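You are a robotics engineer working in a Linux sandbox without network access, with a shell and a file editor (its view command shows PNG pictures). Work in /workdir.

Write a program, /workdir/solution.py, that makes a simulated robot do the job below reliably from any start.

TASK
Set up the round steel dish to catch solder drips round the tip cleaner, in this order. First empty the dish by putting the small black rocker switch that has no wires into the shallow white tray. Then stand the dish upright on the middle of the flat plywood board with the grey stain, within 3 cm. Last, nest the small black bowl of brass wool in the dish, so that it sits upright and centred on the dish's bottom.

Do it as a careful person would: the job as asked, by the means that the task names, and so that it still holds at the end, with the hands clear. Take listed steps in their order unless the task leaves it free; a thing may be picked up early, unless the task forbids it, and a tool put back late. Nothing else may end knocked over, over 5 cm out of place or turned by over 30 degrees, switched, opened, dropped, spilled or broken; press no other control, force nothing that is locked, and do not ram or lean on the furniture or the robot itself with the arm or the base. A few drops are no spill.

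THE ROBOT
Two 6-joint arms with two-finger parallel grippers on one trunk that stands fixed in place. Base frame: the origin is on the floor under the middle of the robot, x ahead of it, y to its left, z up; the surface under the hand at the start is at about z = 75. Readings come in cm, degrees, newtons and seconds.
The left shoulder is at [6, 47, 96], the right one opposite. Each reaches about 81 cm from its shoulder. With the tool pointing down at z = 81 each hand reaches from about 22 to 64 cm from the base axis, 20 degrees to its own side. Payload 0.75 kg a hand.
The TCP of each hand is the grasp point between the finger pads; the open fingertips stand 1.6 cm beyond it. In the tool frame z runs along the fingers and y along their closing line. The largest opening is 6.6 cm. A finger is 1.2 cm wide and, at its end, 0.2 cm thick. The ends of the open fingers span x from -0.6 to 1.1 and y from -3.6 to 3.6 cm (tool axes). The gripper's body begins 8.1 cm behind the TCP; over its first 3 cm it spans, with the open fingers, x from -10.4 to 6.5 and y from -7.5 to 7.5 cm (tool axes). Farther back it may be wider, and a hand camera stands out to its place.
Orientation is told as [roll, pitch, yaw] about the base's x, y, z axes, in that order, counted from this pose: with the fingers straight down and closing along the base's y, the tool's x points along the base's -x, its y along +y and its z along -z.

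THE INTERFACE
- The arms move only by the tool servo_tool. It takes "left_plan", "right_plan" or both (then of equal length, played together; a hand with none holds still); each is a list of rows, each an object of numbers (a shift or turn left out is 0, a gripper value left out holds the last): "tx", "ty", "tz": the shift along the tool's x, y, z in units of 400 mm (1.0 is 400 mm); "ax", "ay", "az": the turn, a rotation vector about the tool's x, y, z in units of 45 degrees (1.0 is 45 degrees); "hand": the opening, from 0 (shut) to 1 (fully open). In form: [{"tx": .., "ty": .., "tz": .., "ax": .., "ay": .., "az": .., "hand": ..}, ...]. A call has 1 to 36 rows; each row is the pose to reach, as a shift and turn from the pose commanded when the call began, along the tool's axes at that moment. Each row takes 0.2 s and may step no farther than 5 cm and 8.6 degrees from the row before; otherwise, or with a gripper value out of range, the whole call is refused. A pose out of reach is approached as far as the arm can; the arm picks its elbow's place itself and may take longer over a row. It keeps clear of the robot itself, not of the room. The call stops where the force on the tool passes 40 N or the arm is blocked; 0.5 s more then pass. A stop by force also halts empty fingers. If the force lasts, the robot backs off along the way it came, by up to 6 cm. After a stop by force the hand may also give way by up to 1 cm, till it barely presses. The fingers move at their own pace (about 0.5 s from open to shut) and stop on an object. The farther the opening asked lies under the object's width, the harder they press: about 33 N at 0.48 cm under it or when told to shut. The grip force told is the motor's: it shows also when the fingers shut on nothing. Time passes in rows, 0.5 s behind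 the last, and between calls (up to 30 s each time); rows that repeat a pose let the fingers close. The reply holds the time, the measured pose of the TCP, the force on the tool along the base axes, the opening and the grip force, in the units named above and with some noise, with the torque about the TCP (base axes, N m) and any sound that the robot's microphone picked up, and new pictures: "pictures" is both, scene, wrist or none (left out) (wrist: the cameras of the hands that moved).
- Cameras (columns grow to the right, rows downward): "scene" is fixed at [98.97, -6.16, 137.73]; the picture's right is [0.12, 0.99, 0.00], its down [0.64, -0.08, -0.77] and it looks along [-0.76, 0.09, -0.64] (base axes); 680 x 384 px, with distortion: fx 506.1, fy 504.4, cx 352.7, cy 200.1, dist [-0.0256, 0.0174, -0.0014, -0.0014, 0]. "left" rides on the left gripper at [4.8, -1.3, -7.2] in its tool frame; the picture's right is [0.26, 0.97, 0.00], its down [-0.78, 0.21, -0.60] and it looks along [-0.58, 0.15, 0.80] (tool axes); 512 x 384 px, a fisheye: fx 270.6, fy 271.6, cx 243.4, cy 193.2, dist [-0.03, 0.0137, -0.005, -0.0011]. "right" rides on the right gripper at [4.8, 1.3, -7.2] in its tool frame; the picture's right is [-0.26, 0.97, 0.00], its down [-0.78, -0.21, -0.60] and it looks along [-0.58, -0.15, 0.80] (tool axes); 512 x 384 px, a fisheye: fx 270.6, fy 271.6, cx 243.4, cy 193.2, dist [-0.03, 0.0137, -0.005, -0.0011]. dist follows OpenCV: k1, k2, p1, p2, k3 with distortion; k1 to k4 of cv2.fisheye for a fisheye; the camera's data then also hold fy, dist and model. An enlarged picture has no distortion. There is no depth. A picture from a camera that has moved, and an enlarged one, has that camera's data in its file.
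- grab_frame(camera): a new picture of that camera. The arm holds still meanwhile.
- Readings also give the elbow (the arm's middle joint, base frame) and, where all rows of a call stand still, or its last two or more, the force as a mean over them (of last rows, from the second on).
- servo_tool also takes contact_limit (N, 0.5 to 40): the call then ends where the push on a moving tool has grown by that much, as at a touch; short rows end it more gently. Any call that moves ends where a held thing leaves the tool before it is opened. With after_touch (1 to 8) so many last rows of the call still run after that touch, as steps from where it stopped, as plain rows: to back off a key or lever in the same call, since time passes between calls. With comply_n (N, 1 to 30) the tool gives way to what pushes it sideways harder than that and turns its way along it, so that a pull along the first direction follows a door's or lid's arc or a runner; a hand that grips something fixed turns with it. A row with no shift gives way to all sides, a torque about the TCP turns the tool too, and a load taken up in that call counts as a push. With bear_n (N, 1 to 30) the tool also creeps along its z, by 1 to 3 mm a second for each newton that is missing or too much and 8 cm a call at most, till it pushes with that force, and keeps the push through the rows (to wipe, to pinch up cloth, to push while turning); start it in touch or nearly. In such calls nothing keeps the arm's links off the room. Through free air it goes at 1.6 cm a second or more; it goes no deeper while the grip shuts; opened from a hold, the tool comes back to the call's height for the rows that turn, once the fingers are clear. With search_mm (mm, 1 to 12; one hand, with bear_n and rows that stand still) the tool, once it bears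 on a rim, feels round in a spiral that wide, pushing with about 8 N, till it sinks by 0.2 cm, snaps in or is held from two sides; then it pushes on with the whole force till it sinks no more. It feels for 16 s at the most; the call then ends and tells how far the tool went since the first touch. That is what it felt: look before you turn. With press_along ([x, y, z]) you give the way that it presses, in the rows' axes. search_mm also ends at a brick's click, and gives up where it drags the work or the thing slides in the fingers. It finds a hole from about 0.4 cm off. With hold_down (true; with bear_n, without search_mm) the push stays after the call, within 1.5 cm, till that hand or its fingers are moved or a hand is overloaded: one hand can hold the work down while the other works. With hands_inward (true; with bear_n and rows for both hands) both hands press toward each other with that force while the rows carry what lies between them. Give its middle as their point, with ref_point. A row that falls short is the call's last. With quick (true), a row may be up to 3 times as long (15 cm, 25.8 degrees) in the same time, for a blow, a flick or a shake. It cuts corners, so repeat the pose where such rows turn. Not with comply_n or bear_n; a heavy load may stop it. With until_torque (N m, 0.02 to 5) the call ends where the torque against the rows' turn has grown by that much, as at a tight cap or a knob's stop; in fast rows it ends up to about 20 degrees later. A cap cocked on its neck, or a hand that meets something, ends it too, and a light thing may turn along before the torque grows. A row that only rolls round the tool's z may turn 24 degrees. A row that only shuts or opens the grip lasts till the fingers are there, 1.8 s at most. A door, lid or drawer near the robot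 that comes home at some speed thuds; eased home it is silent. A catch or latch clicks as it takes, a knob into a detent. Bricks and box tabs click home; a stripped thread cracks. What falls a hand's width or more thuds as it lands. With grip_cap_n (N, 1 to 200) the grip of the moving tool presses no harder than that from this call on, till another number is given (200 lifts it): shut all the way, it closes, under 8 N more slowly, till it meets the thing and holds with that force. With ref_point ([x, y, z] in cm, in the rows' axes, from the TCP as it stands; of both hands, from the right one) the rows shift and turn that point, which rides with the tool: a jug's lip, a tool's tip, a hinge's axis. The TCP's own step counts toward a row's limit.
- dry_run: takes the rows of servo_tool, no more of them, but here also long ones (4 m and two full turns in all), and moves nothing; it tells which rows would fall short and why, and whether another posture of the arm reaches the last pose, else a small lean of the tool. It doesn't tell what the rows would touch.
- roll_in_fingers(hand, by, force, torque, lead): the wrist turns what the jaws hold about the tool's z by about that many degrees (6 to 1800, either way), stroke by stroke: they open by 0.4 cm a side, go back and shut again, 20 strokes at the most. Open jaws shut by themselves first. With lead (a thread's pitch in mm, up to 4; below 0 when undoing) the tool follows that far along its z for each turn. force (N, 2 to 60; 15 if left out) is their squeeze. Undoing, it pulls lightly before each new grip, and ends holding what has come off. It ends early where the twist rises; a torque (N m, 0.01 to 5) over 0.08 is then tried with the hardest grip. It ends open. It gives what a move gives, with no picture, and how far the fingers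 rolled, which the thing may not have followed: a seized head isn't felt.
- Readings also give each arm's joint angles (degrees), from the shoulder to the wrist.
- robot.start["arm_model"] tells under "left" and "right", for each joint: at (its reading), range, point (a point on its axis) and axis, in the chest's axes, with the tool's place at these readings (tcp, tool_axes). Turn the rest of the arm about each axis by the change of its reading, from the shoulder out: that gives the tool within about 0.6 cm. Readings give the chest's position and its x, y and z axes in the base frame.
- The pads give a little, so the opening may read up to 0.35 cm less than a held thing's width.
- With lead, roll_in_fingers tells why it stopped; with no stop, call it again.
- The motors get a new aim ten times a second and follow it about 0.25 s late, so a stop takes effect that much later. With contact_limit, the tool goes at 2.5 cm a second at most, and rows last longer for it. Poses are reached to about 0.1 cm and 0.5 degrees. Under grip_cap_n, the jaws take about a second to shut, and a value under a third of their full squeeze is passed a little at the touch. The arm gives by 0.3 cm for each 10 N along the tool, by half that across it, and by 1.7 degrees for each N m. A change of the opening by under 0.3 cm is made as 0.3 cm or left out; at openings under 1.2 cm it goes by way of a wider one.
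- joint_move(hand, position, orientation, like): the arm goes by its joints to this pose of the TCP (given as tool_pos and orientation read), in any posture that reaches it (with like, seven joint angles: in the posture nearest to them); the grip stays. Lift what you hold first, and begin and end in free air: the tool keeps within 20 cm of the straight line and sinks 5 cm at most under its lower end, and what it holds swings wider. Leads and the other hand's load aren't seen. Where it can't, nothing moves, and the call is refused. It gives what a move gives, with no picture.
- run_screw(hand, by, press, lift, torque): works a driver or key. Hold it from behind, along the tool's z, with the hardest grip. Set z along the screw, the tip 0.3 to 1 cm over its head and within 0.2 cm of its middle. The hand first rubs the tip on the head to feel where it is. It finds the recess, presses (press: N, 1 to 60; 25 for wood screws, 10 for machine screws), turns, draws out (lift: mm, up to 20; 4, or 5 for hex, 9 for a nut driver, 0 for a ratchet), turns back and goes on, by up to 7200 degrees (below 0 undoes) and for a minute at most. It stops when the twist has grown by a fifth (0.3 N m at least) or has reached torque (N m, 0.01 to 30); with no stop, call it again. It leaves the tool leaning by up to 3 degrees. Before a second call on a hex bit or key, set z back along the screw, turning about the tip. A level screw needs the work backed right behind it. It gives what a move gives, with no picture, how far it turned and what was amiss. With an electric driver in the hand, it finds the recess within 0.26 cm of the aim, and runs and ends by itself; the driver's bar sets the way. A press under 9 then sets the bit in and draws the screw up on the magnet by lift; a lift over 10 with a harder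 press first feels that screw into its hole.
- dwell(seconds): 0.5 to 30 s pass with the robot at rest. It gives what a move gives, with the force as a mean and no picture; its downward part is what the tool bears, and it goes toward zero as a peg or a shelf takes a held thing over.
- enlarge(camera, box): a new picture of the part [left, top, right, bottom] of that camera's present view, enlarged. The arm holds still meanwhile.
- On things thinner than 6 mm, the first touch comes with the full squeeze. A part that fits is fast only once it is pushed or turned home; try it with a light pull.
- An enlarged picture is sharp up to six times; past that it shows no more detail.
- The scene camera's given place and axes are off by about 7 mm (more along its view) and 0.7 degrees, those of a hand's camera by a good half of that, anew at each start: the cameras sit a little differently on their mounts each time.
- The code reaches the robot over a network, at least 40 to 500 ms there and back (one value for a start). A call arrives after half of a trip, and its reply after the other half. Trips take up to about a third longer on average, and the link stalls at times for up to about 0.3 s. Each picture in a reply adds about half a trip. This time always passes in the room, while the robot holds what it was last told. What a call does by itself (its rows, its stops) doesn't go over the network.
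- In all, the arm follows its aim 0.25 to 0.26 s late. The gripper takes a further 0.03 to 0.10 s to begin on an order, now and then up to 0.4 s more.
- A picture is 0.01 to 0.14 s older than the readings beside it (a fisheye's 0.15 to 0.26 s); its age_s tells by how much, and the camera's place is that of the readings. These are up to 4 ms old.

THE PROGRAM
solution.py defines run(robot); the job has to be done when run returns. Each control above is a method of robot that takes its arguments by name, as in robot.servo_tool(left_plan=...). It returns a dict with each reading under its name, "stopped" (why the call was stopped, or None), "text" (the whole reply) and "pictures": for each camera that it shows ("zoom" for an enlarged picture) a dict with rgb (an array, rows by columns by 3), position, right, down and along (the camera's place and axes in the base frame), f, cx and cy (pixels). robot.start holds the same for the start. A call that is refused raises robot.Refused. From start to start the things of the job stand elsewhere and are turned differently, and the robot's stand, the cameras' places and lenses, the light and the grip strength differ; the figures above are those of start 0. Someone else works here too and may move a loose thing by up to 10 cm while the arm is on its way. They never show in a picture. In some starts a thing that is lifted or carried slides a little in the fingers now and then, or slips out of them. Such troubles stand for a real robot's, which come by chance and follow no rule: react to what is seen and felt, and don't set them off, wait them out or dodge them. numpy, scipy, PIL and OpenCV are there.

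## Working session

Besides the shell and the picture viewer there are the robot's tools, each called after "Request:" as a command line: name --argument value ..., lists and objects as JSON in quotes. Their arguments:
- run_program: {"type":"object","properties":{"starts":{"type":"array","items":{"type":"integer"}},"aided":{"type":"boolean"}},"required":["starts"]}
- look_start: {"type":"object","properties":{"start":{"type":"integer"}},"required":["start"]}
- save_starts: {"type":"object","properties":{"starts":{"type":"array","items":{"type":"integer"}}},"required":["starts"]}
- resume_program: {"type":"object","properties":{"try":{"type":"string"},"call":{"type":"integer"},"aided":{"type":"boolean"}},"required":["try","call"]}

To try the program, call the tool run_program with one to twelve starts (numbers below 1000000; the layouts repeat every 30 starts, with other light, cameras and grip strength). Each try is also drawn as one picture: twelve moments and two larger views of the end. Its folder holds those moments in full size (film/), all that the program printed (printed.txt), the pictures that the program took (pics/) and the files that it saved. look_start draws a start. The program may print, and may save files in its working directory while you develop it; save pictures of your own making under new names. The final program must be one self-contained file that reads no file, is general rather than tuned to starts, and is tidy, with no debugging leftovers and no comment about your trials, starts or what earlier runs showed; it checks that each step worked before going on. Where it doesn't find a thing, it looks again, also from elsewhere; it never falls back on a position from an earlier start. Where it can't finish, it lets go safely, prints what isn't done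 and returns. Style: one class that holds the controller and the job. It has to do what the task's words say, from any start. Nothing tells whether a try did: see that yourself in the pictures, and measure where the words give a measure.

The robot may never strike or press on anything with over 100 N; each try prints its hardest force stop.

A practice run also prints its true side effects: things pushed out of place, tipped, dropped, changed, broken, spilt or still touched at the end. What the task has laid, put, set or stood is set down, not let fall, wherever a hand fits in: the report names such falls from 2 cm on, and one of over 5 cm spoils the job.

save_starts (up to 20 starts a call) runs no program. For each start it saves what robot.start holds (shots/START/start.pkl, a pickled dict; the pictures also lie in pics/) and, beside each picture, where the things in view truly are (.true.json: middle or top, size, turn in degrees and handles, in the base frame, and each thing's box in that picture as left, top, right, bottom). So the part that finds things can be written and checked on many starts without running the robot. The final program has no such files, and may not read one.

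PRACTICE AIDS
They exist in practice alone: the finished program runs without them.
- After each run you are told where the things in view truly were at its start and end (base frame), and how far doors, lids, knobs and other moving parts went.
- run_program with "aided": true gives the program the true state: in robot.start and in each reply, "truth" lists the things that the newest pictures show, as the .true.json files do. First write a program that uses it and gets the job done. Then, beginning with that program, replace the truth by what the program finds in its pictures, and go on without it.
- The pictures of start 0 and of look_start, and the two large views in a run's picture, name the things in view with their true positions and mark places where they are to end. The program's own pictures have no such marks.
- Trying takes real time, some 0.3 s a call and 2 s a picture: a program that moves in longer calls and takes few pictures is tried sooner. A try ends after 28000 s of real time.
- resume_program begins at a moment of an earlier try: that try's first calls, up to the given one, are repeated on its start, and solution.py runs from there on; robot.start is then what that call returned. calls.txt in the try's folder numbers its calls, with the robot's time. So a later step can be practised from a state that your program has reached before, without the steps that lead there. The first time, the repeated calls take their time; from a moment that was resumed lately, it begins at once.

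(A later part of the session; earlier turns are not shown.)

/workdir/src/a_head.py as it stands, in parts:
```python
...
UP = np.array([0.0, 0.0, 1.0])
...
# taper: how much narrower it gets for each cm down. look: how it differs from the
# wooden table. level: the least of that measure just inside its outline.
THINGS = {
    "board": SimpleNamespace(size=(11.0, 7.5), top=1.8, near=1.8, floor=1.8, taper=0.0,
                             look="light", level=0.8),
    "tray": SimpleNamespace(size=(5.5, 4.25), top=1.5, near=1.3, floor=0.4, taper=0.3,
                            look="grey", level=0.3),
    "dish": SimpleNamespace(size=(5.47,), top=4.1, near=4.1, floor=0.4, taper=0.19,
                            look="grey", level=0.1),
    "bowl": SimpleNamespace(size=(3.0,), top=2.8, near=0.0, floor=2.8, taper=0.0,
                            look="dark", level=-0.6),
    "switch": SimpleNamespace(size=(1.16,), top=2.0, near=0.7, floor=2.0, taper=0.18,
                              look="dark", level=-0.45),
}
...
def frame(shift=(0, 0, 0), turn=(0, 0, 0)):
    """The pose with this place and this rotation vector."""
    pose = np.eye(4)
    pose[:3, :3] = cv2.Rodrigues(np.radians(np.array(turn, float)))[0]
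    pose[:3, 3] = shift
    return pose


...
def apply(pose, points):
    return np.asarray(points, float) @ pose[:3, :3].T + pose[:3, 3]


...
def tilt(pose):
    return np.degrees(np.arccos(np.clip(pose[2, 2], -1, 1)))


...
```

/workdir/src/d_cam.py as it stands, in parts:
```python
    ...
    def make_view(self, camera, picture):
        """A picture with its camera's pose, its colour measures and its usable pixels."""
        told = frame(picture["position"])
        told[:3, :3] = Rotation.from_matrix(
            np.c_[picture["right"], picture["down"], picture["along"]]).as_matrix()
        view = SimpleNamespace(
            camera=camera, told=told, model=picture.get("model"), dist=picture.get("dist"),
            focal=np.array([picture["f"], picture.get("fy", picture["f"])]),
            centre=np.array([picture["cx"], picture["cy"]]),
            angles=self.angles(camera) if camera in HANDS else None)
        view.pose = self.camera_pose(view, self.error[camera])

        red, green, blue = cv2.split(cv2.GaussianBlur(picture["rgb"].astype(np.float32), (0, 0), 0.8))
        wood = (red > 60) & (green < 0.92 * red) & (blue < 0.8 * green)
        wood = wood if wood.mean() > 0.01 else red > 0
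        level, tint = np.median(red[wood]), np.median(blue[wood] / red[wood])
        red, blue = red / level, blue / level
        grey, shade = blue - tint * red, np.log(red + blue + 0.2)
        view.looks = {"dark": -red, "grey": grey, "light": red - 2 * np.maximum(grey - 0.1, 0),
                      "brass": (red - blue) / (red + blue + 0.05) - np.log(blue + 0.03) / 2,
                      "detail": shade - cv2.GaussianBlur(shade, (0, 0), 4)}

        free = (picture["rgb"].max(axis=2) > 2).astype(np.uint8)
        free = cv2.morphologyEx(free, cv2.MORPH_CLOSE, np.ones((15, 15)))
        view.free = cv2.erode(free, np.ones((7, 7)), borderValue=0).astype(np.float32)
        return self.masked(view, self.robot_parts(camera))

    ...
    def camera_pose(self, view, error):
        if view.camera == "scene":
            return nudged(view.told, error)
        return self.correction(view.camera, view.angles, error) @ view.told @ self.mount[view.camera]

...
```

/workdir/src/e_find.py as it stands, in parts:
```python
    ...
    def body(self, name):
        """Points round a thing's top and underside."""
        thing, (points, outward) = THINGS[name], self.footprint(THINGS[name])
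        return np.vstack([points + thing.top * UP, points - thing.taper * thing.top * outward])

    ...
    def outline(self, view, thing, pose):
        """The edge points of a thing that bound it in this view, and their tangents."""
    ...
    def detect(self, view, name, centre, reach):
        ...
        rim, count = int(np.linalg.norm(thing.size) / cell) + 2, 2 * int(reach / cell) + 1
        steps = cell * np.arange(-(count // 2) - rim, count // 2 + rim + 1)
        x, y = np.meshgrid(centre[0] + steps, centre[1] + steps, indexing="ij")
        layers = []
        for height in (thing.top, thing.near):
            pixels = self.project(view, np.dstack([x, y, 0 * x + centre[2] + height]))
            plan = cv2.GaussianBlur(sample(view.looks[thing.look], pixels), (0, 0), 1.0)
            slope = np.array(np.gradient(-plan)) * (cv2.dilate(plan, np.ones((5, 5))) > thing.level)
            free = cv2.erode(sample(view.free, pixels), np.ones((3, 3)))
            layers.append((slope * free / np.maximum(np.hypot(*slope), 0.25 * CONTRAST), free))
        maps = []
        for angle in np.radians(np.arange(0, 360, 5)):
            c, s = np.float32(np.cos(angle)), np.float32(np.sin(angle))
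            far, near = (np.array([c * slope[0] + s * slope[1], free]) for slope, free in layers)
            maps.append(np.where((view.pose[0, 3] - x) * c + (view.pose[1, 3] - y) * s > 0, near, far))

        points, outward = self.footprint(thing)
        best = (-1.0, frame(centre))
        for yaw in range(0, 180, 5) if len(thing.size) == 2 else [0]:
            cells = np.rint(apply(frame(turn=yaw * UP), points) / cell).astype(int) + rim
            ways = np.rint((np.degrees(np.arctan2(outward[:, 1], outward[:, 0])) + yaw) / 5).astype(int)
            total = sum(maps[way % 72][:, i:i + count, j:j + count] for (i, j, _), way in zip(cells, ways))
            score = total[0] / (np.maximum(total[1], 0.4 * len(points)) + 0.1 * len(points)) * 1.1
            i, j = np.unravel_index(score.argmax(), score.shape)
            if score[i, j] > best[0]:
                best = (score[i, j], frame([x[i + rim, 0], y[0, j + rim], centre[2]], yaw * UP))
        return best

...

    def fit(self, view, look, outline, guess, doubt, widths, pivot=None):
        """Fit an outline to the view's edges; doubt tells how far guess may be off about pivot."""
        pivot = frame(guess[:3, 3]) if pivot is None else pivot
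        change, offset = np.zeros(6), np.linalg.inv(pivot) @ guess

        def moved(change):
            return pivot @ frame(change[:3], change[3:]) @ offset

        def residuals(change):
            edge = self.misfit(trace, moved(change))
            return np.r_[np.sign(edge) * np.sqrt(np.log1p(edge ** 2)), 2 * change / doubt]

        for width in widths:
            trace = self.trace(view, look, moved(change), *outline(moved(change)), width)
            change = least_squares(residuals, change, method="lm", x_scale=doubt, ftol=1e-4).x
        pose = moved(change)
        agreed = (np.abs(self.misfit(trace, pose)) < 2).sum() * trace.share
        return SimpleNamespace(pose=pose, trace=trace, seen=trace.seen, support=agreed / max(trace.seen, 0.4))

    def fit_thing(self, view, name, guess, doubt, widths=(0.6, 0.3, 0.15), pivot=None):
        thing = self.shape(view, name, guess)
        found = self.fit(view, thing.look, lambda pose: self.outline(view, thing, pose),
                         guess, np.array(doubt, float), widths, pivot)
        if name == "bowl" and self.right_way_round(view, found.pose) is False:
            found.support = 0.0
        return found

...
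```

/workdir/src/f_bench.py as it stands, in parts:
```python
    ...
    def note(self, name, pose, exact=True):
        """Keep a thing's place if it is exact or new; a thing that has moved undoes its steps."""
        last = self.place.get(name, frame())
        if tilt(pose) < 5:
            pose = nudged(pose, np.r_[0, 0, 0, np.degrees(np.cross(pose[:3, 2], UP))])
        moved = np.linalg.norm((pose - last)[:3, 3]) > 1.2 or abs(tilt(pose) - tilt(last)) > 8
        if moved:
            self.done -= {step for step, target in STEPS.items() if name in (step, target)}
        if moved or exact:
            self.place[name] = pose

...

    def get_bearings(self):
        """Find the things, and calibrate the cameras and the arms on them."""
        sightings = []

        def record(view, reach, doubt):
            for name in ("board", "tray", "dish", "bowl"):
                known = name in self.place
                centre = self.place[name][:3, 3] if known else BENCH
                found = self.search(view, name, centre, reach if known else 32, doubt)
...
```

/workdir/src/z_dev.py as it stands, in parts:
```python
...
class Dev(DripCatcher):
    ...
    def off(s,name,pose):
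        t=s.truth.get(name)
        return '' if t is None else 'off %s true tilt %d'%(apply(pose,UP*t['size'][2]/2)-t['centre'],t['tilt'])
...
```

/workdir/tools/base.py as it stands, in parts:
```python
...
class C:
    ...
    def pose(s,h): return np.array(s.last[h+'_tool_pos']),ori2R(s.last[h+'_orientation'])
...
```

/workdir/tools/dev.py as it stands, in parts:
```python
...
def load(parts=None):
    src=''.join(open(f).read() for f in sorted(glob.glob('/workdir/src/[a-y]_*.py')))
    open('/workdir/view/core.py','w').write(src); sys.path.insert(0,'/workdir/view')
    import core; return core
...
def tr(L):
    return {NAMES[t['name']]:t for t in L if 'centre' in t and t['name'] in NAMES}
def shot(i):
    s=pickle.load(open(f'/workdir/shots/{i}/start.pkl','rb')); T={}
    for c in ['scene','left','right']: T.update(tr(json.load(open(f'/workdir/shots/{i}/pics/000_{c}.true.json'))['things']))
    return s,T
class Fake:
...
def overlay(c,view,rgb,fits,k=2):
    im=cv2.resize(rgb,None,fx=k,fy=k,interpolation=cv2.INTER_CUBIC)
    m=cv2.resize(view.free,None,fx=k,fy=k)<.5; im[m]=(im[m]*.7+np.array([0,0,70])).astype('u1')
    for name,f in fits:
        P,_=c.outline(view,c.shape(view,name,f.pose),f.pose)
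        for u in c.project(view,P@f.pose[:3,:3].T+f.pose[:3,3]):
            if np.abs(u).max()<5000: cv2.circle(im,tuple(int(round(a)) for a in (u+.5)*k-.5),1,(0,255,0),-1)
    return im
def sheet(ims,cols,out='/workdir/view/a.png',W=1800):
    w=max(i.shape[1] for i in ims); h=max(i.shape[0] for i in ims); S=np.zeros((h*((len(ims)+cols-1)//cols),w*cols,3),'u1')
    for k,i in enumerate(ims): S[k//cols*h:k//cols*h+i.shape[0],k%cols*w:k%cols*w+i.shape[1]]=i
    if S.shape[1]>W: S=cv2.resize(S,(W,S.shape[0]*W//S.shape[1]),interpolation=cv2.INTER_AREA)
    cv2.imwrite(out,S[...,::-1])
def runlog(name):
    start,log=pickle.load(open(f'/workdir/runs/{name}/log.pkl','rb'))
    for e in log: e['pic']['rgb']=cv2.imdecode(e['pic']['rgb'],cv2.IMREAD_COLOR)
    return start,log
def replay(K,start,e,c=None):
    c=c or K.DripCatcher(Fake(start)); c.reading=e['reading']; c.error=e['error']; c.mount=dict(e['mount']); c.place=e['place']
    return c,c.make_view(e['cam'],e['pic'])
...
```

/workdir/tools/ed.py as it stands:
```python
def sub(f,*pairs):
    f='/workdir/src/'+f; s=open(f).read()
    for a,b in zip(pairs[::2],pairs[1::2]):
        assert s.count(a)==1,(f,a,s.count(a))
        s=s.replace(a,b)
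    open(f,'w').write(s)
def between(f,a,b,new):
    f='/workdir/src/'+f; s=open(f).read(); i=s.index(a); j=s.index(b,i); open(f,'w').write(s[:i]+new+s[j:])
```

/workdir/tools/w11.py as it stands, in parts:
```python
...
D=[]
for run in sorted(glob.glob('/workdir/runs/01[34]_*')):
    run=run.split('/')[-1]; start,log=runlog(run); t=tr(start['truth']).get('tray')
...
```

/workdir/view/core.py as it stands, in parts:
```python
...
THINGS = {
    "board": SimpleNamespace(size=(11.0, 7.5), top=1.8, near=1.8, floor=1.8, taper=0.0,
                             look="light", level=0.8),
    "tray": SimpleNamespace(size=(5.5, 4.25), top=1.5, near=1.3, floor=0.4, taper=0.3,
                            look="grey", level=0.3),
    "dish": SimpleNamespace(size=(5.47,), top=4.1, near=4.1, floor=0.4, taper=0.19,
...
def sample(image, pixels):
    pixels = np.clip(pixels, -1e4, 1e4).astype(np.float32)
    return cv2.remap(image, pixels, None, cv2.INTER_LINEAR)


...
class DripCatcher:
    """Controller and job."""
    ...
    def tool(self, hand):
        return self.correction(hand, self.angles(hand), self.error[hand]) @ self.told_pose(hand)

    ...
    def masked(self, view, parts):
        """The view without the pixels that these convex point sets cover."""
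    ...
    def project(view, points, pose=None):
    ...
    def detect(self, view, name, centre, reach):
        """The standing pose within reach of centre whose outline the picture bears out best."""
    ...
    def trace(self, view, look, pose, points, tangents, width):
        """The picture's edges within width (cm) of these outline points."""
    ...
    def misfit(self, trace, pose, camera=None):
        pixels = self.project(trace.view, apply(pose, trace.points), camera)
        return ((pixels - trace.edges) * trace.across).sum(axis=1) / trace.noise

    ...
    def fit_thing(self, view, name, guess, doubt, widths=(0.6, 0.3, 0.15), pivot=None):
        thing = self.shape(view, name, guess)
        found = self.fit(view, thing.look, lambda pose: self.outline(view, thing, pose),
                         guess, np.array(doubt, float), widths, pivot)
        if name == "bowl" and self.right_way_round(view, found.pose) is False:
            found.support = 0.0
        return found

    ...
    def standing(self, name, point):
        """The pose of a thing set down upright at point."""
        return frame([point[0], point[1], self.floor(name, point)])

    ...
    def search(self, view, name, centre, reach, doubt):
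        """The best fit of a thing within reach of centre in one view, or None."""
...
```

```bash
cd /workdir/tools; cat > w12.py <<'E'
from dev import *
K=load()
D=pickle.load(open('/workdir/view/tray.pkl','rb'))
start,_=shot(0); c=K.DripCatcher(Fake(start)); T=K.THINGS['tray']
D=[d for k,d in enumerate(D) if d[2].camera!='scene' or k%2==0]
for size,top,near,taper,h in [((5.5,4.25),1.5,1.3,.3,.02),((5.5,4.25),1.5,1.3,.3,.3),((5.5,4.25),1.6,1.6,0,.02),((5.5,4.25),1.6,1.5,0,.3),((5.5,4.25),1.55,1.4,0,.3),((5.5,4.25),1.5,1.5,0,.3),((5.45,4.2),1.5,1.5,0,.3),((5.55,4.3),1.5,1.5,0,.3),((5.5,4.25),1.5,1.2,0,.3)]:
    T.size,T.top,T.near,T.taper=size,top,near,taper
    S={'scene':[],'hand':[]}; Z={'scene':[],'hand':[]}
    for r,i,v,P,s in D:
        f=c.fit_thing(v,'tray',P,(.5,.5,h,.05,.05,4)); k='scene' if v.camera=='scene' else 'hand'; S[k].append(f.support); Z[k].append(f.pose[2,3]-75)
    print(size,top,near,taper,h,{k:np.percentile(s,[0,10,50,90]) for k,s in S.items()},{k:np.percentile(s,[10,50,90]) for k,s in Z.items()})
E
python3 w12.py
```

```text
(5.5, 4.25) 1.5 1.3 0.3 0.02 {'scene': array([0.45, 0.64, 0.88, 1.  ]), 'hand': array([0.46, 0.5 , 0.71, 0.93])} {'scene': array([-0.  ,  0.  ,  0.02]), 'hand': array([0.01, 0.03, 0.04])}
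(5.5, 4.25) 1.5 1.3 0.3 0.3 {'scene': array([0.45, 0.75, 1.  , 1.  ]), 'hand': array([0.62, 0.71, 0.86, 1.  ])} {'scene': array([-0.43, -0.09,  0.09]), 'hand': array([0.09, 0.22, 0.41])}
(5.5, 4.25) 1.6 1.6 0 0.02 {'scene': array([0.43, 0.75, 1.  , 1.  ]), 'hand': array([0.47, 0.51, 0.76, 0.99])} {'scene': array([-0.01,  0.  ,  0.02]), 'hand': array([0.01, 0.02, 0.03])}
(5.5, 4.25) 1.6 1.5 0 0.3 {'scene': array([0.45, 0.75, 1.  , 1.  ]), 'hand': array([0.63, 0.7 , 0.98, 1.  ])} {'scene': array([-0.51, -0.25, -0.06]), 'hand': array([0.02, 0.09, 0.24])}
(5.5, 4.25) 1.55 1.4 0 0.3 {'scene': array([0.46, 0.75, 0.98, 1.  ]), 'hand': array([0.63, 0.71, 0.98, 1.  ])} {'scene': array([-0.57, -0.25, -0.06]), 'hand': array([0.07, 0.13, 0.28])}
(5.5, 4.25) 1.5 1.5 0 0.3 {'scene': array([0.43, 0.96, 1.  , 1.  ]), 'hand': array([0.45, 0.71, 0.98, 1.  ])} {'scene': array([-0.35, -0.1 ,  0.1 ]), 'hand': array([0.06, 0.21, 0.35])}
(5.45, 4.2) 1.5 1.5 0 0.3 {'scene': array([0.45, 0.8 , 1.  , 1.  ]), 'hand': array([0.42, 0.71, 0.93, 1.  ])} {'scene': array([0.05, 0.31, 0.49]), 'hand': array([0.24, 0.34, 0.55])}
(5.55, 4.3) 1.5 1.5 0 0.3 {'scene': array([0.45, 0.74, 1.  , 1.  ]), 'hand': array([0.46, 0.71, 0.98, 1.  ])} {'scene': array([-0.76, -0.49, -0.26]), 'hand': array([-0.05,  0.08,  0.22])}
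(5.5, 4.25) 1.5 1.2 0 0.3 {'scene': array([0.45, 0.55, 0.75, 0.96]), 'hand': array([0.61, 0.73, 0.98, 1.  ])} {'scene': array([-0.57, -0.22, -0.02]), 'hand': array([0.1 , 0.18, 0.3 ])}
```

```bash
cd /workdir/tools; cat > w13.py <<'E'
from dev import *
K=load()
D=pickle.load(open('/workdir/view/tray.pkl','rb'))
start,_=shot(0); c=K.DripCatcher(Fake(start)); T=K.THINGS['tray']
T.size,T.top,T.near,T.taper=(5.5,4.25),1.55,1.52,0
R=[]
for r,i,v,P,s in D:
    f=c.fit_thing(v,'tray',P,(.5,.5,.3,.05,.05,4)); R.append((f.support,r,i,v,f))
R.sort(key=lambda a:a[0]); ims=[]
print([(round(a[0],2),a[3].camera[0]) for a in R[:24]])
seen=set()
for s,r,i,v,f in R:
    if (r,v.camera) in seen: continue
    seen.add((r,v.camera)); print(round(s,2),r,i,v.camera,f.pose[:3,3])
    rgb=cv2.imdecode(pickle.load(open(f'/workdir/runs/{r}/log.pkl','rb'))[1][i]['pic']['rgb'],cv2.IMREAD_COLOR)
    u=c.project(v,f.pose[:3,3]); rr=int(9*v.focal[0]/np.linalg.norm(v.pose[:3,3]-f.pose[:3,3])); k=max(1,int(round(200/rr)))
    im=overlay(c,v,rgb,[('tray',f)],k)
    for e,m in zip(f.trace.edges,c.misfit(f.trace,f.pose)):
        if abs(m)>2: cv2.circle(im,tuple(int(round(a)) for a in (e+.5)*k-.5),2,(255,0,0),-1)
    a,b=(u*k).astype(int); Q=rr*k
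    ims.append(cv2.resize(im[max(b-Q,0):b+Q,max(a-Q,0):a+Q],(400,400)))
    if len(ims)==8: break
sheet(ims,4)
E
python3 w13.py
```

```text
[(np.float64(0.43), 's'), (np.float64(0.45), 's'), (np.float64(0.47), 'l'), (np.float64(0.7), 'l'), (np.float64(0.71), 'l'), (np.float64(0.71), 'l'), (np.float64(0.71), 'l'), (np.float64(0.75), 's'), (np.float64(0.75), 's'), (np.float64(0.75), 's'), (np.float64(0.75), 'l'), (np.float64(0.75), 's'), (np.float64(0.76), 'l'), (np.float64(0.77), 's'), (np.float64(0.77), 's'), (np.float64(0.8), 's'), (np.float64(0.81), 's'), (np.float64(0.82), 's'), (np.float64(0.86), 's'), (np.float64(0.88), 'r'), (np.float64(0.91), 's'), (np.float64(0.91), 's'), (np.float64(0.91), 's'), (np.float64(0.94), 'l')]
0.43 014_start18 11 scene [29.32 13.87 74.98]
0.47 014_start16 29 left [37.54 23.47 75.01]
0.7 014_start8 20 left [39.07 18.86 74.96]
0.71 014_start9 21 left [42.7  18.84 75.29]
0.71 013_start7 20 left [37.   18.02 75.01]
0.71 014_start11 20 left [36.95 16.29 75.15]
0.75 014_start10 11 scene [29.9  27.23 75.06]
0.75 014_start12 20 left [35.81 13.65 75.11]
```

View /workdir/view/a.png

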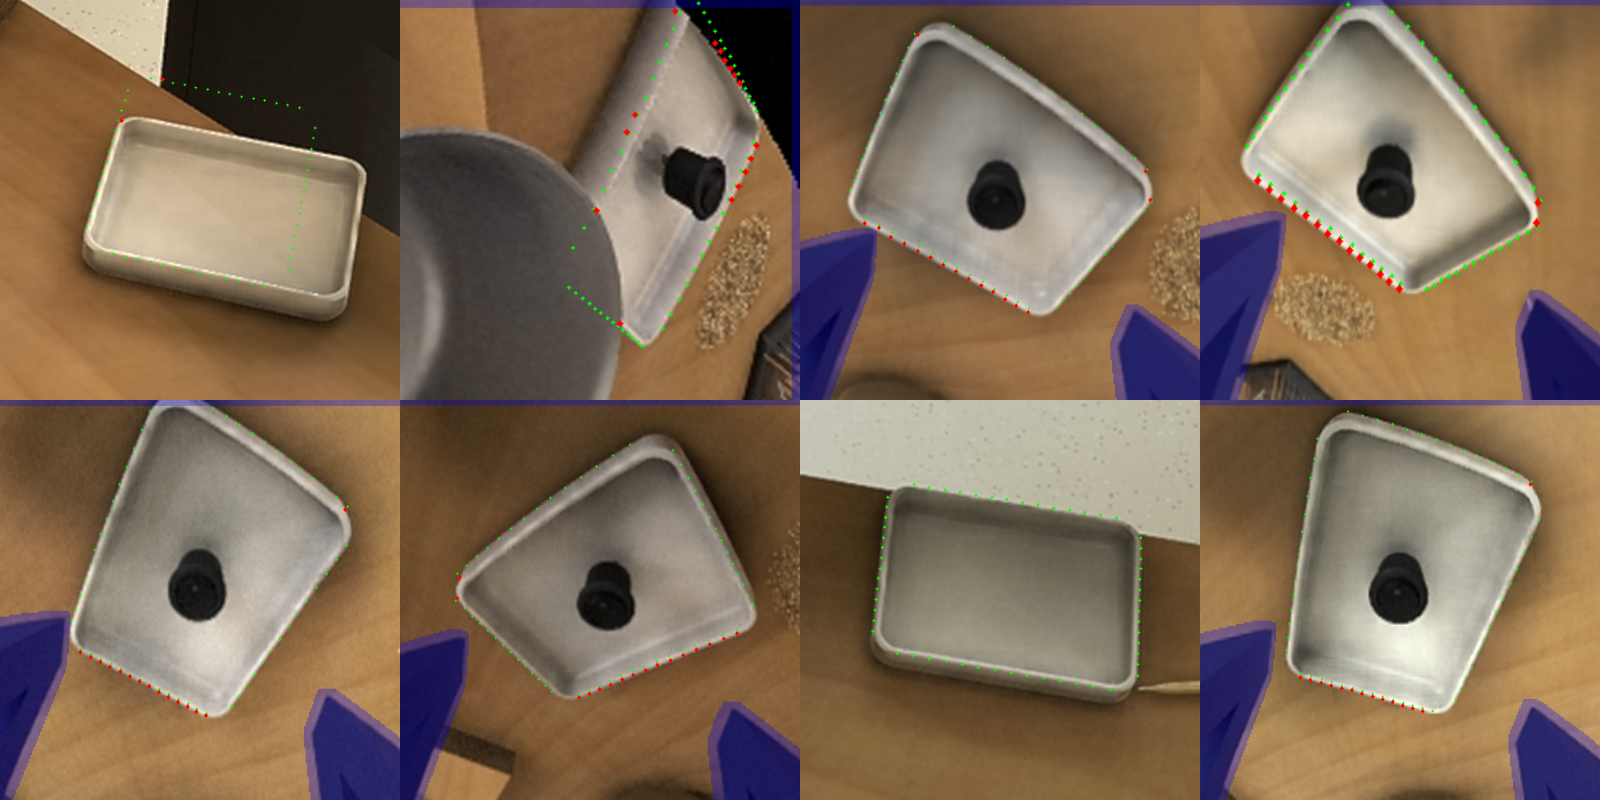

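```bash
cd /workdir/tools; grep -m1 -A6 "calib" ../runs/014_start18/printed.txt | cut -c1-260; python3 - <<'E'
from dev import *
start,log=runlog('014_start18'); print(tr(start['truth'])['tray'])
from ed import *
sub('e_find.py','''        best = (-1.0, frame(centre))
        for yaw in range(0, 180, 5) if len(thing.size) == 2 else [0]:
''','''        best, known = (-1.0, frame(centre)), self.place.get(name, frame())
        turns = np.arange(-90, 90, 5) if len(thing.size) == 2 else np.zeros(1)
        for yaw in np.degrees(np.arctan2(known[1, 0], known[0, 0])) + turns:
''',
'''def fit(self, view, look, outline, guess, doubt, widths, pivot=None):''','''def fit(self, view, look, outline, guess, doubt, widths, pivot=None, slack=2.0):''',
'(np.abs(self.misfit(trace, pose)) < 2)','(np.abs(self.misfit(trace, pose)) < slack)',
'''guess, np.array(doubt, float), widths, pivot)''','''guess, np.array(doubt, float), widths, pivot, THINGS[name].slack)''')
sub('a_head.py','''size=(11.0, 7.5), top=1.8, near=1.8, floor=1.8, taper=0.0,
                             look="light", level=0.8)''','''size=(11.0, 7.5), top=1.8, near=1.8, floor=1.8, taper=0.0,
                             look="light", level=0.8, slack=4.0)''',
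'''top=1.5, near=1.3, floor=0.4, taper=0.3,
                            look="grey", level=0.3)''','''top=1.6, near=1.55, floor=0.4, taper=0.3,
                            look="grey", level=0.3, slack=4.0)''',
'level=0.1),','level=0.1, slack=2.0),','level=-0.6),','level=-0.6, slack=2.0),','level=-0.45),','level=-0.45, slack=2.0),',
'''# wooden table. level: the least of that measure just inside its outline.
''','''# wooden table. level: the least of that measure just inside its outline. slack: by
# how many times a picture's noise its edges may be off.
''')
sub('f_bench.py','''        moved = np.linalg.norm((pose - last)[:3, 3]) > 1.2 or abs(tilt(pose) - tilt(last)) > 8
''','''        middle, tipped = 0.6 * THINGS[name].top * UP, abs(tilt(pose) - tilt(last)) > 8
        moved = np.linalg.norm(apply(pose - last, middle)) > 1.2 or (tipped and name != "switch")
''')
E
cat > w14.py <<'E'
from dev import *
K=load(); R={}
for run in sorted(glob.glob('/workdir/runs/01[34]_*')):
    run=run.split('/')[-1]; start,log=runlog(run)
    first=[i for i,e in enumerate(log) if 'get_bearings' not in e['tag']][0]
    for i,e in enumerate(log):
        if i<first+2 or i%2: continue
        c,v=replay(K,start,e); c.held=e['held']
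        v=c.masked(v,[K.apply(c.tool(h)@np.linalg.inv(g),c.body(n)) for h,(n,g) in c.held.items()])
        for name in ('tray','board','dish'):
            if name in [n for n,g in c.held.values()]: continue
            P=e['place'][name]; close=np.linalg.norm(v.pose[:3,3]-P[:3,3])<30
            f=c.fit_thing(v,name,P,(.5,.5,.5 if close and name=='dish' else .02,.05,.05,4))
            if f.seen>.5 and (v.camera=='scene' or np.linalg.norm(v.pose[:3,3]-P[:3,3])<36):
                m=np.abs(c.misfit(f.trace,f.pose)); R.setdefault((name,v.camera=='scene'),[]).append([(m<s).sum()*f.trace.share/f.seen for s in (2,3,4,5)])
for k,a in R.items(): print(k,len(a)); print(np.percentile(a,[2,10,25,50],axis=0).T)
E
python3 w14.py; rm ../view/tray.pkl
```

```text
  [26|10] calib {'left': array([-1.73, -0.25, -0.17,  2.53,  1.48,  2.61]), 'right': array([ 1.62,  0.05, -0.38, -2.7 , -2.04, -0.78]), 'scene': array([-0.48,  2.17,  1.08,  0.29,  0.11,  1.26])} n 26 med 0.94 4.9s
  [26|10]    board off [0.31 0.39 0.  ] true tilt 0
  [26|10]    dish off [0.07 0.63 0.05] true tilt 0
  [26|10]    bowl off [0.43 0.58 0.  ] true tilt 0
  [26|10]    tray off [-0.72 -0.87  0.  ] true tilt 0
  [27|10] move right [ 26. -30. 102.] lean 0 err [-0.22 -0.05  0.07  0.68 -0.1  -0.09] q [ 39. -18. 117.   3.  83.   1.] F [10.5, 9.1, 3.8] w 6.59
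  [28|11] see scene tray True 0.45/1.00 0.75/1.00 [29.69 15.52 75.  ] tilt 0 off [-0.31  0.12 -0.  ] true tilt 0
{'name': 'sleeve tray', 'centre': [30.0, 15.4, 75.8], 'size': [11.0, 8.5, 1.6], 'yaw': 119.0, 'tilt': 0, 'foot_top_z': [75.0, 76.6]}
('dish', False) 99
[[0.87 0.92 0.95 0.98]
 [0.92 0.95 0.99 1.  ]
 [0.92 0.96 1.   1.  ]
 [0.92 0.98 1.   1.  ]]
('tray', True) 89
[[0.5  0.73 0.84 1.  ]
 [0.58 0.8  1.   1.  ]
 [0.67 0.97 1.   1.  ]
 [0.67 1.   1.   1.  ]]
('tray', False) 26
[[0.62 0.71 0.76 0.79]
 [0.72 0.75 0.83 0.97]
 [0.77 0.85 0.98 1.  ]
 [0.81 0.93 1.   1.  ]]
('board', True) 80
[[0.69 0.77 0.89 0.96]
 [0.79 0.88 0.91 1.  ]
 [0.84 0.89 0.91 1.  ]
 [0.87 0.89 0.92 1.  ]]
('dish', True) 72
[[0.51 0.68 0.78 0.85]
 [0.65 0.79 0.86 0.97]
 [0.76 0.81 0.92 1.  ]
 [0.78 0.81 0.93 1.  ]]
('board', False) 20
[[0.47 0.53 0.64 0.75]
 [0.55 0.63 0.66 0.75]
 [0.57 0.66 0.72 0.8 ]
 [0.57 0.71 0.76 0.81]]
```

```bash
cd /workdir/tools; cat > w15.py <<'E'
from dev import *
import sys
K=load()
def yaw(P): return np.degrees(np.arctan2(P[1,0],P[0,0]))
for run in sorted(glob.glob('/workdir/runs/01[34]_*')):
    run=run.split('/')[-1]; start,log=runlog(run); T=tr(start['truth']); 
    for e in log[:12]:
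        for k,t in e['truth'].items(): T.setdefault(k,t)
    e=log[0]; c,v=replay(K,start,e); c.place={}; out=[]
    for name in ('board','tray','dish','bowl'):
        sc,P0=c.detect(v,name,K.BENCH,32)
        f=c.search(v,name,K.BENCH,32,(2,2,.3,1,1,10)); t=T[name]
        if f: c.place[name]=c.standing(name,f.pose[:3,3])@K.frame(turn=yaw(f.pose)*K.UP)
        out.append('%s %.2f '%(name,sc)+('%.2f/%.2f d%.1f y%.0f'%(f.support,f.seen,np.linalg.norm(f.pose[:2,3]-t['centre'][:2]),(yaw(f.pose)-t['yaw']+90)%180-90 if name in('tray','board') else 0) if f else 'NONE'))
    print(run,' | '.join(out))
E
python3 w15.py
```

```text
013_start2 board 1.00 1.00/1.00 d1.6 y0 | tray 0.91 1.00/1.00 d1.7 y0 | dish 0.97 0.76/1.00 d1.5 y0 | bowl 0.86 0.67/1.00 d1.4 y0
013_start3 board 1.00 1.00/1.00 d0.7 y0 | tray 0.99 1.00/1.00 d0.5 y-1 | dish 0.98 0.81/1.00 d0.5 y0 | bowl 0.98 0.86/1.00 d0.7 y0
013_start4 board 1.00 1.00/1.00 d2.1 y-0 | tray 1.00 1.00/1.00 d1.6 y-1 | dish 0.97 1.00/1.00 d1.5 y0 | bowl 0.97 0.81/1.00 d2.0 y0
013_start5 board 1.00 1.00/1.00 d1.0 y-0 | tray 0.90 1.00/1.00 d0.8 y-0 | dish 0.99 0.93/1.00 d0.7 y0 | bowl 0.99 0.96/1.00 d0.9 y0
013_start6 board 1.00 1.00/1.00 d0.7 y1 | tray 0.99 1.00/1.00 d0.8 y-0 | dish 0.97 0.75/1.00 d0.9 y0 | bowl 0.98 0.83/1.00 d0.9 y0
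013_start7 board 1.00 1.00/1.00 d1.3 y-0 | tray 0.69 1.00/1.00 d1.8 y0 | dish 1.00 0.96/1.00 d1.6 y0 | bowl 0.99 0.97/1.00 d1.3 y0
014_start10 board 0.99 1.00/1.00 d1.1 y0 | tray 0.77 0.73/1.00 d14.7 y-0 | dish 0.99 1.00/1.00 d0.8 y0 | bowl 0.98 0.81/1.00 d0.9 y0
014_start11 board 1.00 1.00/1.00 d1.2 y0 | tray 0.82 1.00/1.00 d1.0 y-0 | dish 0.98 1.00/1.00 d0.8 y0 | bowl 0.99 0.82/1.00 d1.2 y0
014_start12 board 0.99 1.00/1.00 d0.6 y1 | tray 0.75 1.00/1.00 d0.8 y1 | dish 0.98 0.90/1.00 d0.7 y0 | bowl 0.96 0.78/1.00 d0.6 y0
014_start13 board 1.00 1.00/1.00 d1.9 y0 | tray 0.82 1.00/1.00 d1.8 y1 | dish 0.96 0.85/1.00 d2.0 y0 | bowl 0.99 0.99/1.00 d1.9 y0
014_start14 board 1.00 1.00/1.00 d0.3 y1 | tray 0.59 NONE | dish 0.99 0.94/1.00 d0.7 y0 | bowl 0.83 0.71/1.00 d0.4 y0
014_start15 board 1.00 1.00/1.00 d1.9 y0 | tray 0.87 1.00/1.00 d2.0 y1 | dish 0.93 0.92/1.00 d1.7 y0 | bowl 0.99 0.86/1.00 d1.6 y0
014_start16 board 1.00 1.00/1.00 d1.5 y-0 | tray 1.00 1.00/1.00 d1.4 y-0 | dish 0.95 0.97/1.00 d1.4 y0 | bowl 1.00 0.89/1.00 d1.9 y0
014_start17 board 0.98 1.00/1.00 d0.7 y0 | tray 0.94 1.00/1.00 d1.3 y0 | dish 1.00 0.94/1.00 d1.1 y0 | bowl 0.99 0.94/1.00 d0.8 y0
014_start18 board 1.00 1.00/1.00 d0.6 y-1 | tray 0.72 NONE | dish 1.00 0.96/1.00 d0.6 y0 | bowl 1.00 0.92/1.00 d0.5 y0
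014_start19 board 1.00 1.00/1.00 d3.5 y0 | tray 0.99 1.00/1.00 d3.0 y1 | dish 1.00 0.99/1.00 d3.5 y0 | bowl 1.00 0.99/1.00 d3.7 y0
014_start8 board 1.00 1.00/1.00 d0.8 y1 | tray 0.98 1.00/1.00 d0.6 y-0 | dish 0.94 0.75/1.00 d0.7 y0 | bowl 1.00 0.94/1.00 d1.0 y0
014_start9 board 0.95 1.00/1.00 d0.4 y-1 | tray 0.99 1.00/1.00 d0.1 y-0 | dish 1.00 1.00/1.00 d0.4 y0 | bowl 0.99 0.89/1.00 d0.7 y0
```

```bash
cd /workdir/tools; cat > w16.py <<'E'
from dev import *
K=load(); ims=[]
for run in ('014_start10','014_start14','014_start18'):
    start,log=runlog(run); t=tr(start['truth'])['tray']; print(t)
    e=log[0]; c,v=replay(K,start,e); c.place={}
    sc,P0=c.detect(v,'tray',K.BENCH,32); print(P0[:3,3],v.free.shape)
    u=c.project(v,np.array(t['centre']))
    for base in (e['pic']['rgb'],np.repeat(np.clip(v.looks['grey']*250+60,0,255).astype('u1')[...,None],3,2),np.repeat(np.clip(v.looks['detail']*400+128,0,255).astype('u1')[...,None],3,2)):
        im=overlay(c,v,base,[('tray',K.SimpleNamespace(pose=P0))] if base is e['pic']['rgb'] else [],2); a,b=(u*2).astype(int)
        ims.append(im[max(b-220,0):b+130,max(a-280,0):a+280])
sheet(ims,3)
E
python3 w16.py
```

```text
{'name': 'sleeve tray', 'centre': [29.8, 27.3, 75.8], 'size': [11.0, 8.5, 1.6], 'yaw': 91.0, 'tilt': 0, 'foot_top_z': [75.0, 76.6]}
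[20.8 16.2 75. ] (385, 680)
{'name': 'sleeve tray', 'centre': [32.7, 21.2, 75.8], 'size': [11.0, 8.5, 1.6], 'yaw': 117.0, 'tilt': 0, 'foot_top_z': [75.0, 76.6]}
[21.8 26.8 75. ] (385, 680)
{'name': 'sleeve tray', 'centre': [30.0, 15.4, 75.8], 'size': [11.0, 8.5, 1.6], 'yaw': 119.0, 'tilt': 0, 'foot_top_z': [75.0, 76.6]}
[22.8 25.8 75. ] (385, 680)
```

View /workdir/view/a.png

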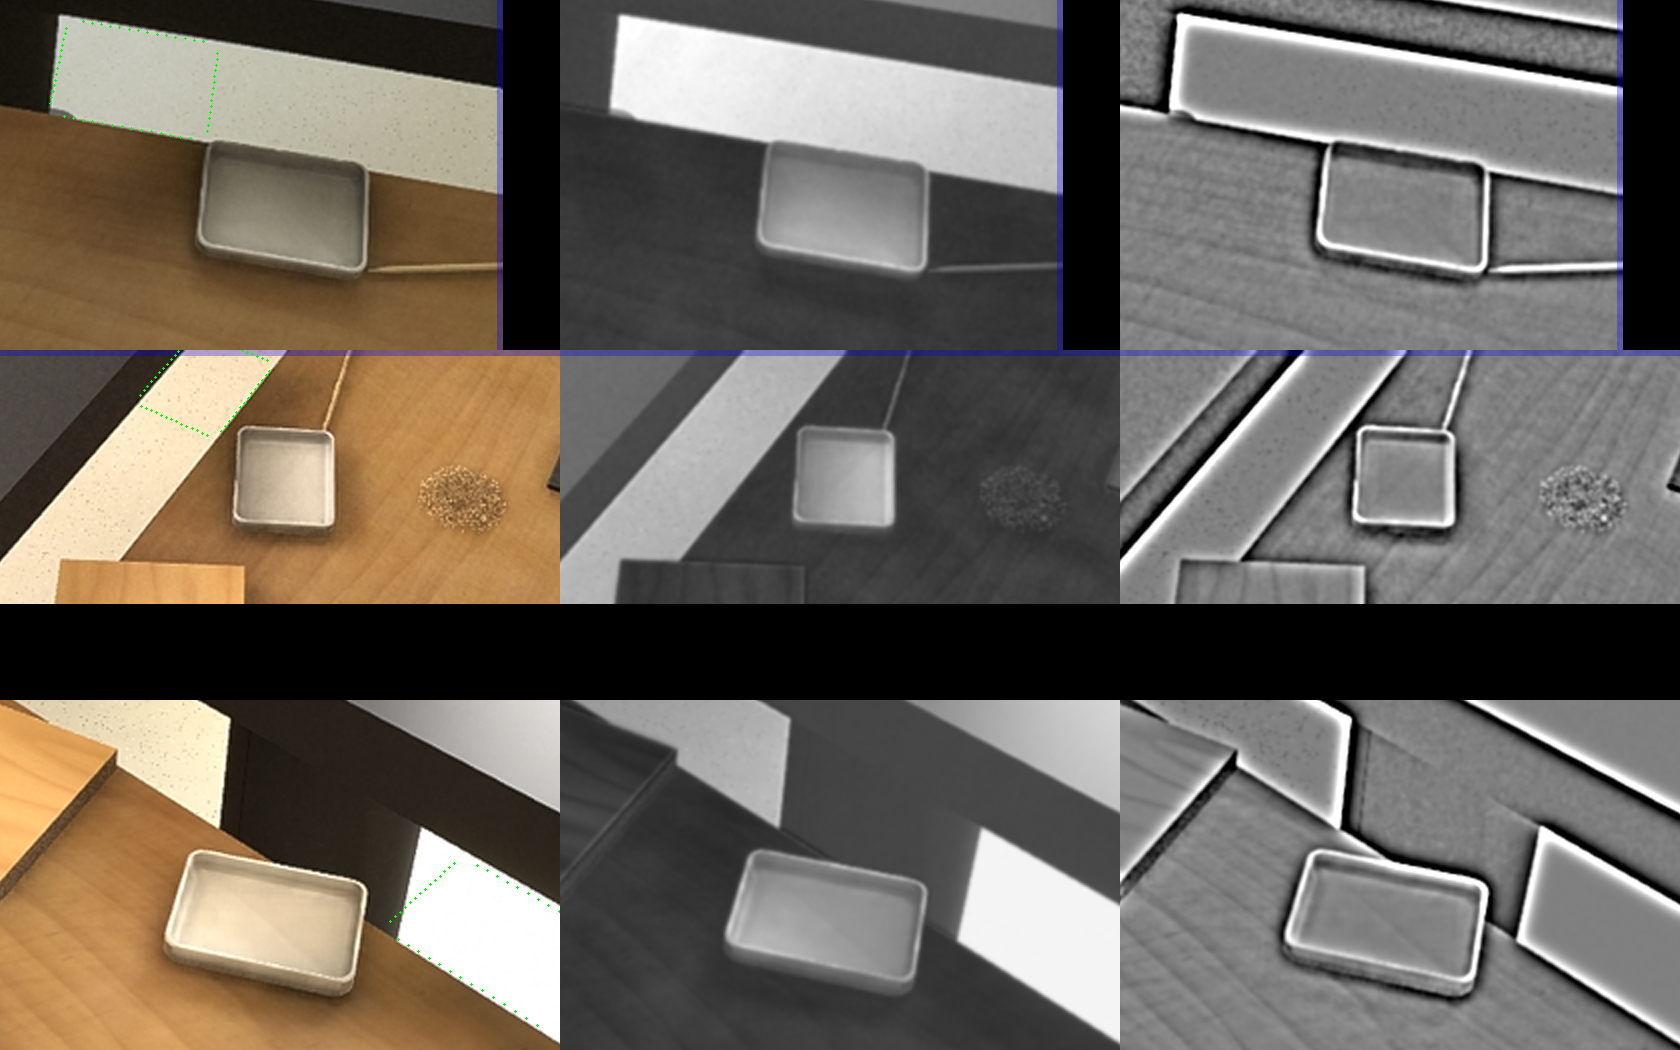

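```bash
cd /workdir/tools; python3 - <<'E'
from ed import *
sub('e_find.py','''            free = cv2.erode(sample(view.free, pixels), np.ones((3, 3)))
''','''            if name == "tray":
                slope *= cv2.dilate(sample(view.wood, pixels), np.ones((13, 13)))
            free = cv2.erode(sample(view.free, pixels), np.ones((3, 3)))
''')
sub('d_cam.py','''
        free = (picture["rgb"].max''','''        view.wood = (grey < 0.15 * red).astype(np.float32)

        free = (picture["rgb"].max''')
E
cat > w17.py <<'E'
from dev import *
import sys
K=load()
def yaw(P): return np.degrees(np.arctan2(P[1,0],P[0,0]))
name=sys.argv[1]
if len(sys.argv)>2: K.THINGS[name].level=float(sys.argv[2])
for run in sorted(glob.glob('/workdir/runs/01[34]_*')):
    run=run.split('/')[-1]; start,log=runlog(run); T=tr(start['truth']); 
    for e in log[:12]:
        for k,t in e['truth'].items(): T.setdefault(k,t)
    out=[]; t=T[name]
    for i,e in enumerate(log[:11]):
        c,v=replay(K,start,e); c.mount=log[min(i+1,10)]['mount']; v.pose=c.camera_pose(v,c.error[v.camera]); c.place={k:P for k,P in log[12]['place'].items() if list(K.THINGS).index(k)<list(K.THINGS).index(name)}
        f=c.search(v,name,K.BENCH,32,(2,2,.3,1,1,10) if i==0 else (2,2,2,4,4,10))
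        if f:
            d=np.linalg.norm(f.pose[:2,3]-t['centre'][:2]); y=(yaw(f.pose)-t['yaw']+90)%180-90 if name in('tray','board') else 0
            out.append('%.2f/%.1f'%(f.support,f.seen)+('' if d<5 and abs(y)<15 else '!!(%.0f,%.0f,y%.0f)'%(*f.pose[:2,3],y)))
        else: out.append('-')
    print(run[4:],' '.join(out),flush=True)
E
(python3 w17.py tray > /tmp/a.txt &  python3 w17.py tray 0.15 > /tmp/b.txt; wait); cat /tmp/a.txt; echo; cat /tmp/b.txt
```

```text
start2 1.00/1.0 1.00/0.9 1.00/1.0 - - - 1.00/0.5 - - 1.00/1.0 -
start3 1.00/1.0 1.00/1.0 1.00/1.0 - - - - - 0.77/0.5!!(70,10,y-31) 1.00/0.8 1.00/0.6
start4 1.00/1.0 1.00/1.0 1.00/1.0 - 1.00/0.5 - 0.88/0.9 0.71/0.4!!(36,25,y89) 1.00/0.5 1.00/1.0 -
start5 1.00/1.0 1.00/0.8 0.98/1.0 - 1.00/0.5 0.62/0.4!!(68,-0,y56) 1.00/0.6 0.70/1.0!!(53,2,y22) - 1.00/1.0 -
start6 1.00/1.0 1.00/1.0 1.00/1.0 - 1.00/0.4 - 1.00/0.4 - - 1.00/0.7 0.68/0.4!!(20,-4,y12)
start7 1.00/1.0 1.00/1.0 1.00/0.7 - - 0.71/0.5!!(69,6,y-30) 1.00/0.4!!(36,14,y90) - 0.96/0.4!!(37,15,y90) 0.86/0.8!!(39,17,y90) -
start10 0.75/1.0!!(21,16,y0) - 0.93/0.5 - - - - - 0.77/0.7!!(21,7,y-1) - 0.67/0.4!!(18,-4,y-73)
start11 1.00/1.0 1.00/1.0 0.98/1.0 - 1.00/0.4 0.66/0.5!!(71,1,y-66) 1.00/0.7 - 1.00/0.8!!(41,21,y-8) 1.00/0.7 0.65/0.6!!(61,33,y-68)
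start12 1.00/1.0 1.00/1.0 1.00/0.9 - - - - - - 1.00/0.9 -
start13 1.00/1.0 - - 0.64/0.4!!(64,22,y-3) - - - 0.71/0.4!!(75,19,y-6) - 1.00/1.0 -
start14 0.62/0.7!!(22,27,y-27) - 1.00/1.0 - - - 1.00/0.4 - - 1.00/1.0 -
start15 1.00/1.0 1.00/1.0 - 0.62/0.4!!(61,30,y88) 1.00/0.5 - 0.97/0.6!!(42,19,y-89) - - 1.00/1.0 -
start16 1.00/1.0 1.00/1.0 1.00/1.0 0.66/0.5!!(61,29,y46) - 0.64/0.6!!(69,12,y-13) 0.98/1.0 - 0.97/0.6 0.98/1.0 -
start17 1.00/1.0 1.00/1.0 1.00/0.7 - 1.00/0.6 0.67/0.5!!(68,12,y7) - - - 1.00/1.0 0.74/0.6!!(55,14,y40)
start18 1.00/1.0 - 1.00/1.0 - - - - - - 0.84/0.6!!(29,13,y88) -
start19 1.00/1.0 1.00/0.9 1.00/1.0 - - - 1.00/0.4 0.72/0.7!!(53,-3,y75) - 1.00/0.9 -
start8 1.00/1.0 0.98/1.0 1.00/1.0 - 1.00/0.4 - - - 1.00/0.6 0.98/1.0 -
start9 1.00/1.0 1.00/1.0 1.00/1.0 - 1.00/0.5 - - - - 1.00/1.0 -

start2 1.00/1.0 1.00/0.9 1.00/1.0 - - - 1.00/0.5 - - 1.00/1.0 1.00/0.5!!(71,-7,y77)
start3 1.00/1.0 1.00/1.0 1.00/1.0 - 0.66/1.0!!(56,-1,y11) - 0.72/0.4!!(74,-14,y17) 0.71/1.0!!(69,-17,y-78) - 1.00/0.9 1.00/0.6
start4 1.00/1.0 1.00/1.0 1.00/1.0 - 1.00/0.5 - 0.88/0.9 0.71/0.4!!(36,25,y89) 1.00/0.5 1.00/1.0 -
start5 1.00/1.0 1.00/0.8 0.98/1.0 1.00/1.0!!(69,-24,y-34) 1.00/0.5 0.75/0.4!!(69,-0,y65) 1.00/0.6 0.93/0.7!!(68,-18,y-36) - 1.00/1.0 -
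start6 1.00/1.0 1.00/1.0 1.00/1.0 - 1.00/0.4 - 1.00/0.4 1.00/0.6!!(68,-18,y11) - 1.00/0.7 -
start7 1.00/1.0 1.00/1.0 1.00/0.7 - - 0.67/0.5!!(70,6,y-5) 1.00/0.4!!(36,14,y90) - 1.00/0.5 1.00/1.0 0.95/0.8!!(70,-16,y62)
start10 0.75/1.0!!(21,16,y0) - 0.93/0.5 - - - 0.77/1.0!!(54,11,y38) - 0.75/0.7!!(22,7,y-1) - -
start11 1.00/1.0 1.00/1.0 0.98/1.0 1.00/1.0!!(70,-25,y-63) 1.00/0.4 0.66/0.5!!(71,1,y-66) 1.00/0.7 0.91/0.6!!(66,-19,y17) 1.00/0.8!!(41,21,y-8) 1.00/0.6 0.64/1.0!!(55,-2,y27)
start12 1.00/1.0 1.00/1.0 1.00/0.9 - - - - - 0.62/1.0!!(54,5,y-19) 1.00/0.9 -
start13 1.00/1.0 1.00/1.0 1.00/1.0 - 0.70/0.8!!(71,-15,y-87) 0.69/0.9!!(70,-15,y-89) 0.77/1.0!!(60,5,y-60) 0.69/0.9!!(59,6,y55) - 1.00/1.0 1.00/0.6!!(72,-17,y86)
start14 1.00/1.0 - 1.00/1.0 - - - 1.00/0.4 0.77/0.7!!(64,-13,y-30) - 1.00/1.0 -
start15 1.00/1.0 1.00/1.0 0.98/1.0 - 1.00/0.5 0.63/0.9!!(71,-7,y1) 0.97/0.6!!(42,19,y-90) 0.79/0.5!!(74,-6,y-7) - 1.00/1.0 1.00/0.5!!(73,-11,y-9)
start16 1.00/1.0 1.00/1.0 1.00/1.0 - - - 0.98/1.0 0.81/0.7!!(65,-7,y-44) 0.97/0.6 1.00/0.9 -
start17 1.00/1.0 1.00/1.0 1.00/0.7 - 1.00/0.6 0.67/0.5!!(69,13,y12) 1.00/0.6!!(71,-5,y-89) 0.70/1.0!!(68,-8,y-90) - 1.00/1.0 -
start18 1.00/1.0 0.98/1.0!!(68,-20,y56) 1.00/1.0 - 1.00/0.8!!(68,-21,y56) - 0.70/1.0!!(53,3,y-28) 0.85/0.6!!(64,-12,y-31) - 0.74/0.8!!(64,-18,y-30) -
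start19 1.00/1.0 1.00/0.9 1.00/1.0 0.98/1.0!!(70,-28,y17) - 1.00/1.0!!(70,-27,y18) 0.93/0.5!!(42,15,y-90) 0.79/0.7!!(53,-3,y71) - 1.00/0.9 -
start8 1.00/1.0 0.98/1.0 1.00/1.0 - 1.00/0.4 0.63/0.5!!(66,8,y-30) - - 1.00/0.6 0.98/1.0 1.00/0.4!!(64,-16,y52)
start9 1.00/1.0 1.00/1.0 1.00/1.0 0.96/1.0!!(75,-19,y64) 1.00/0.5 1.00/1.0!!(78,-18,y67) - 0.81/0.5!!(72,-11,y-26) - 1.00/1.0 0.97/0.6!!(71,-16,y-26)
```

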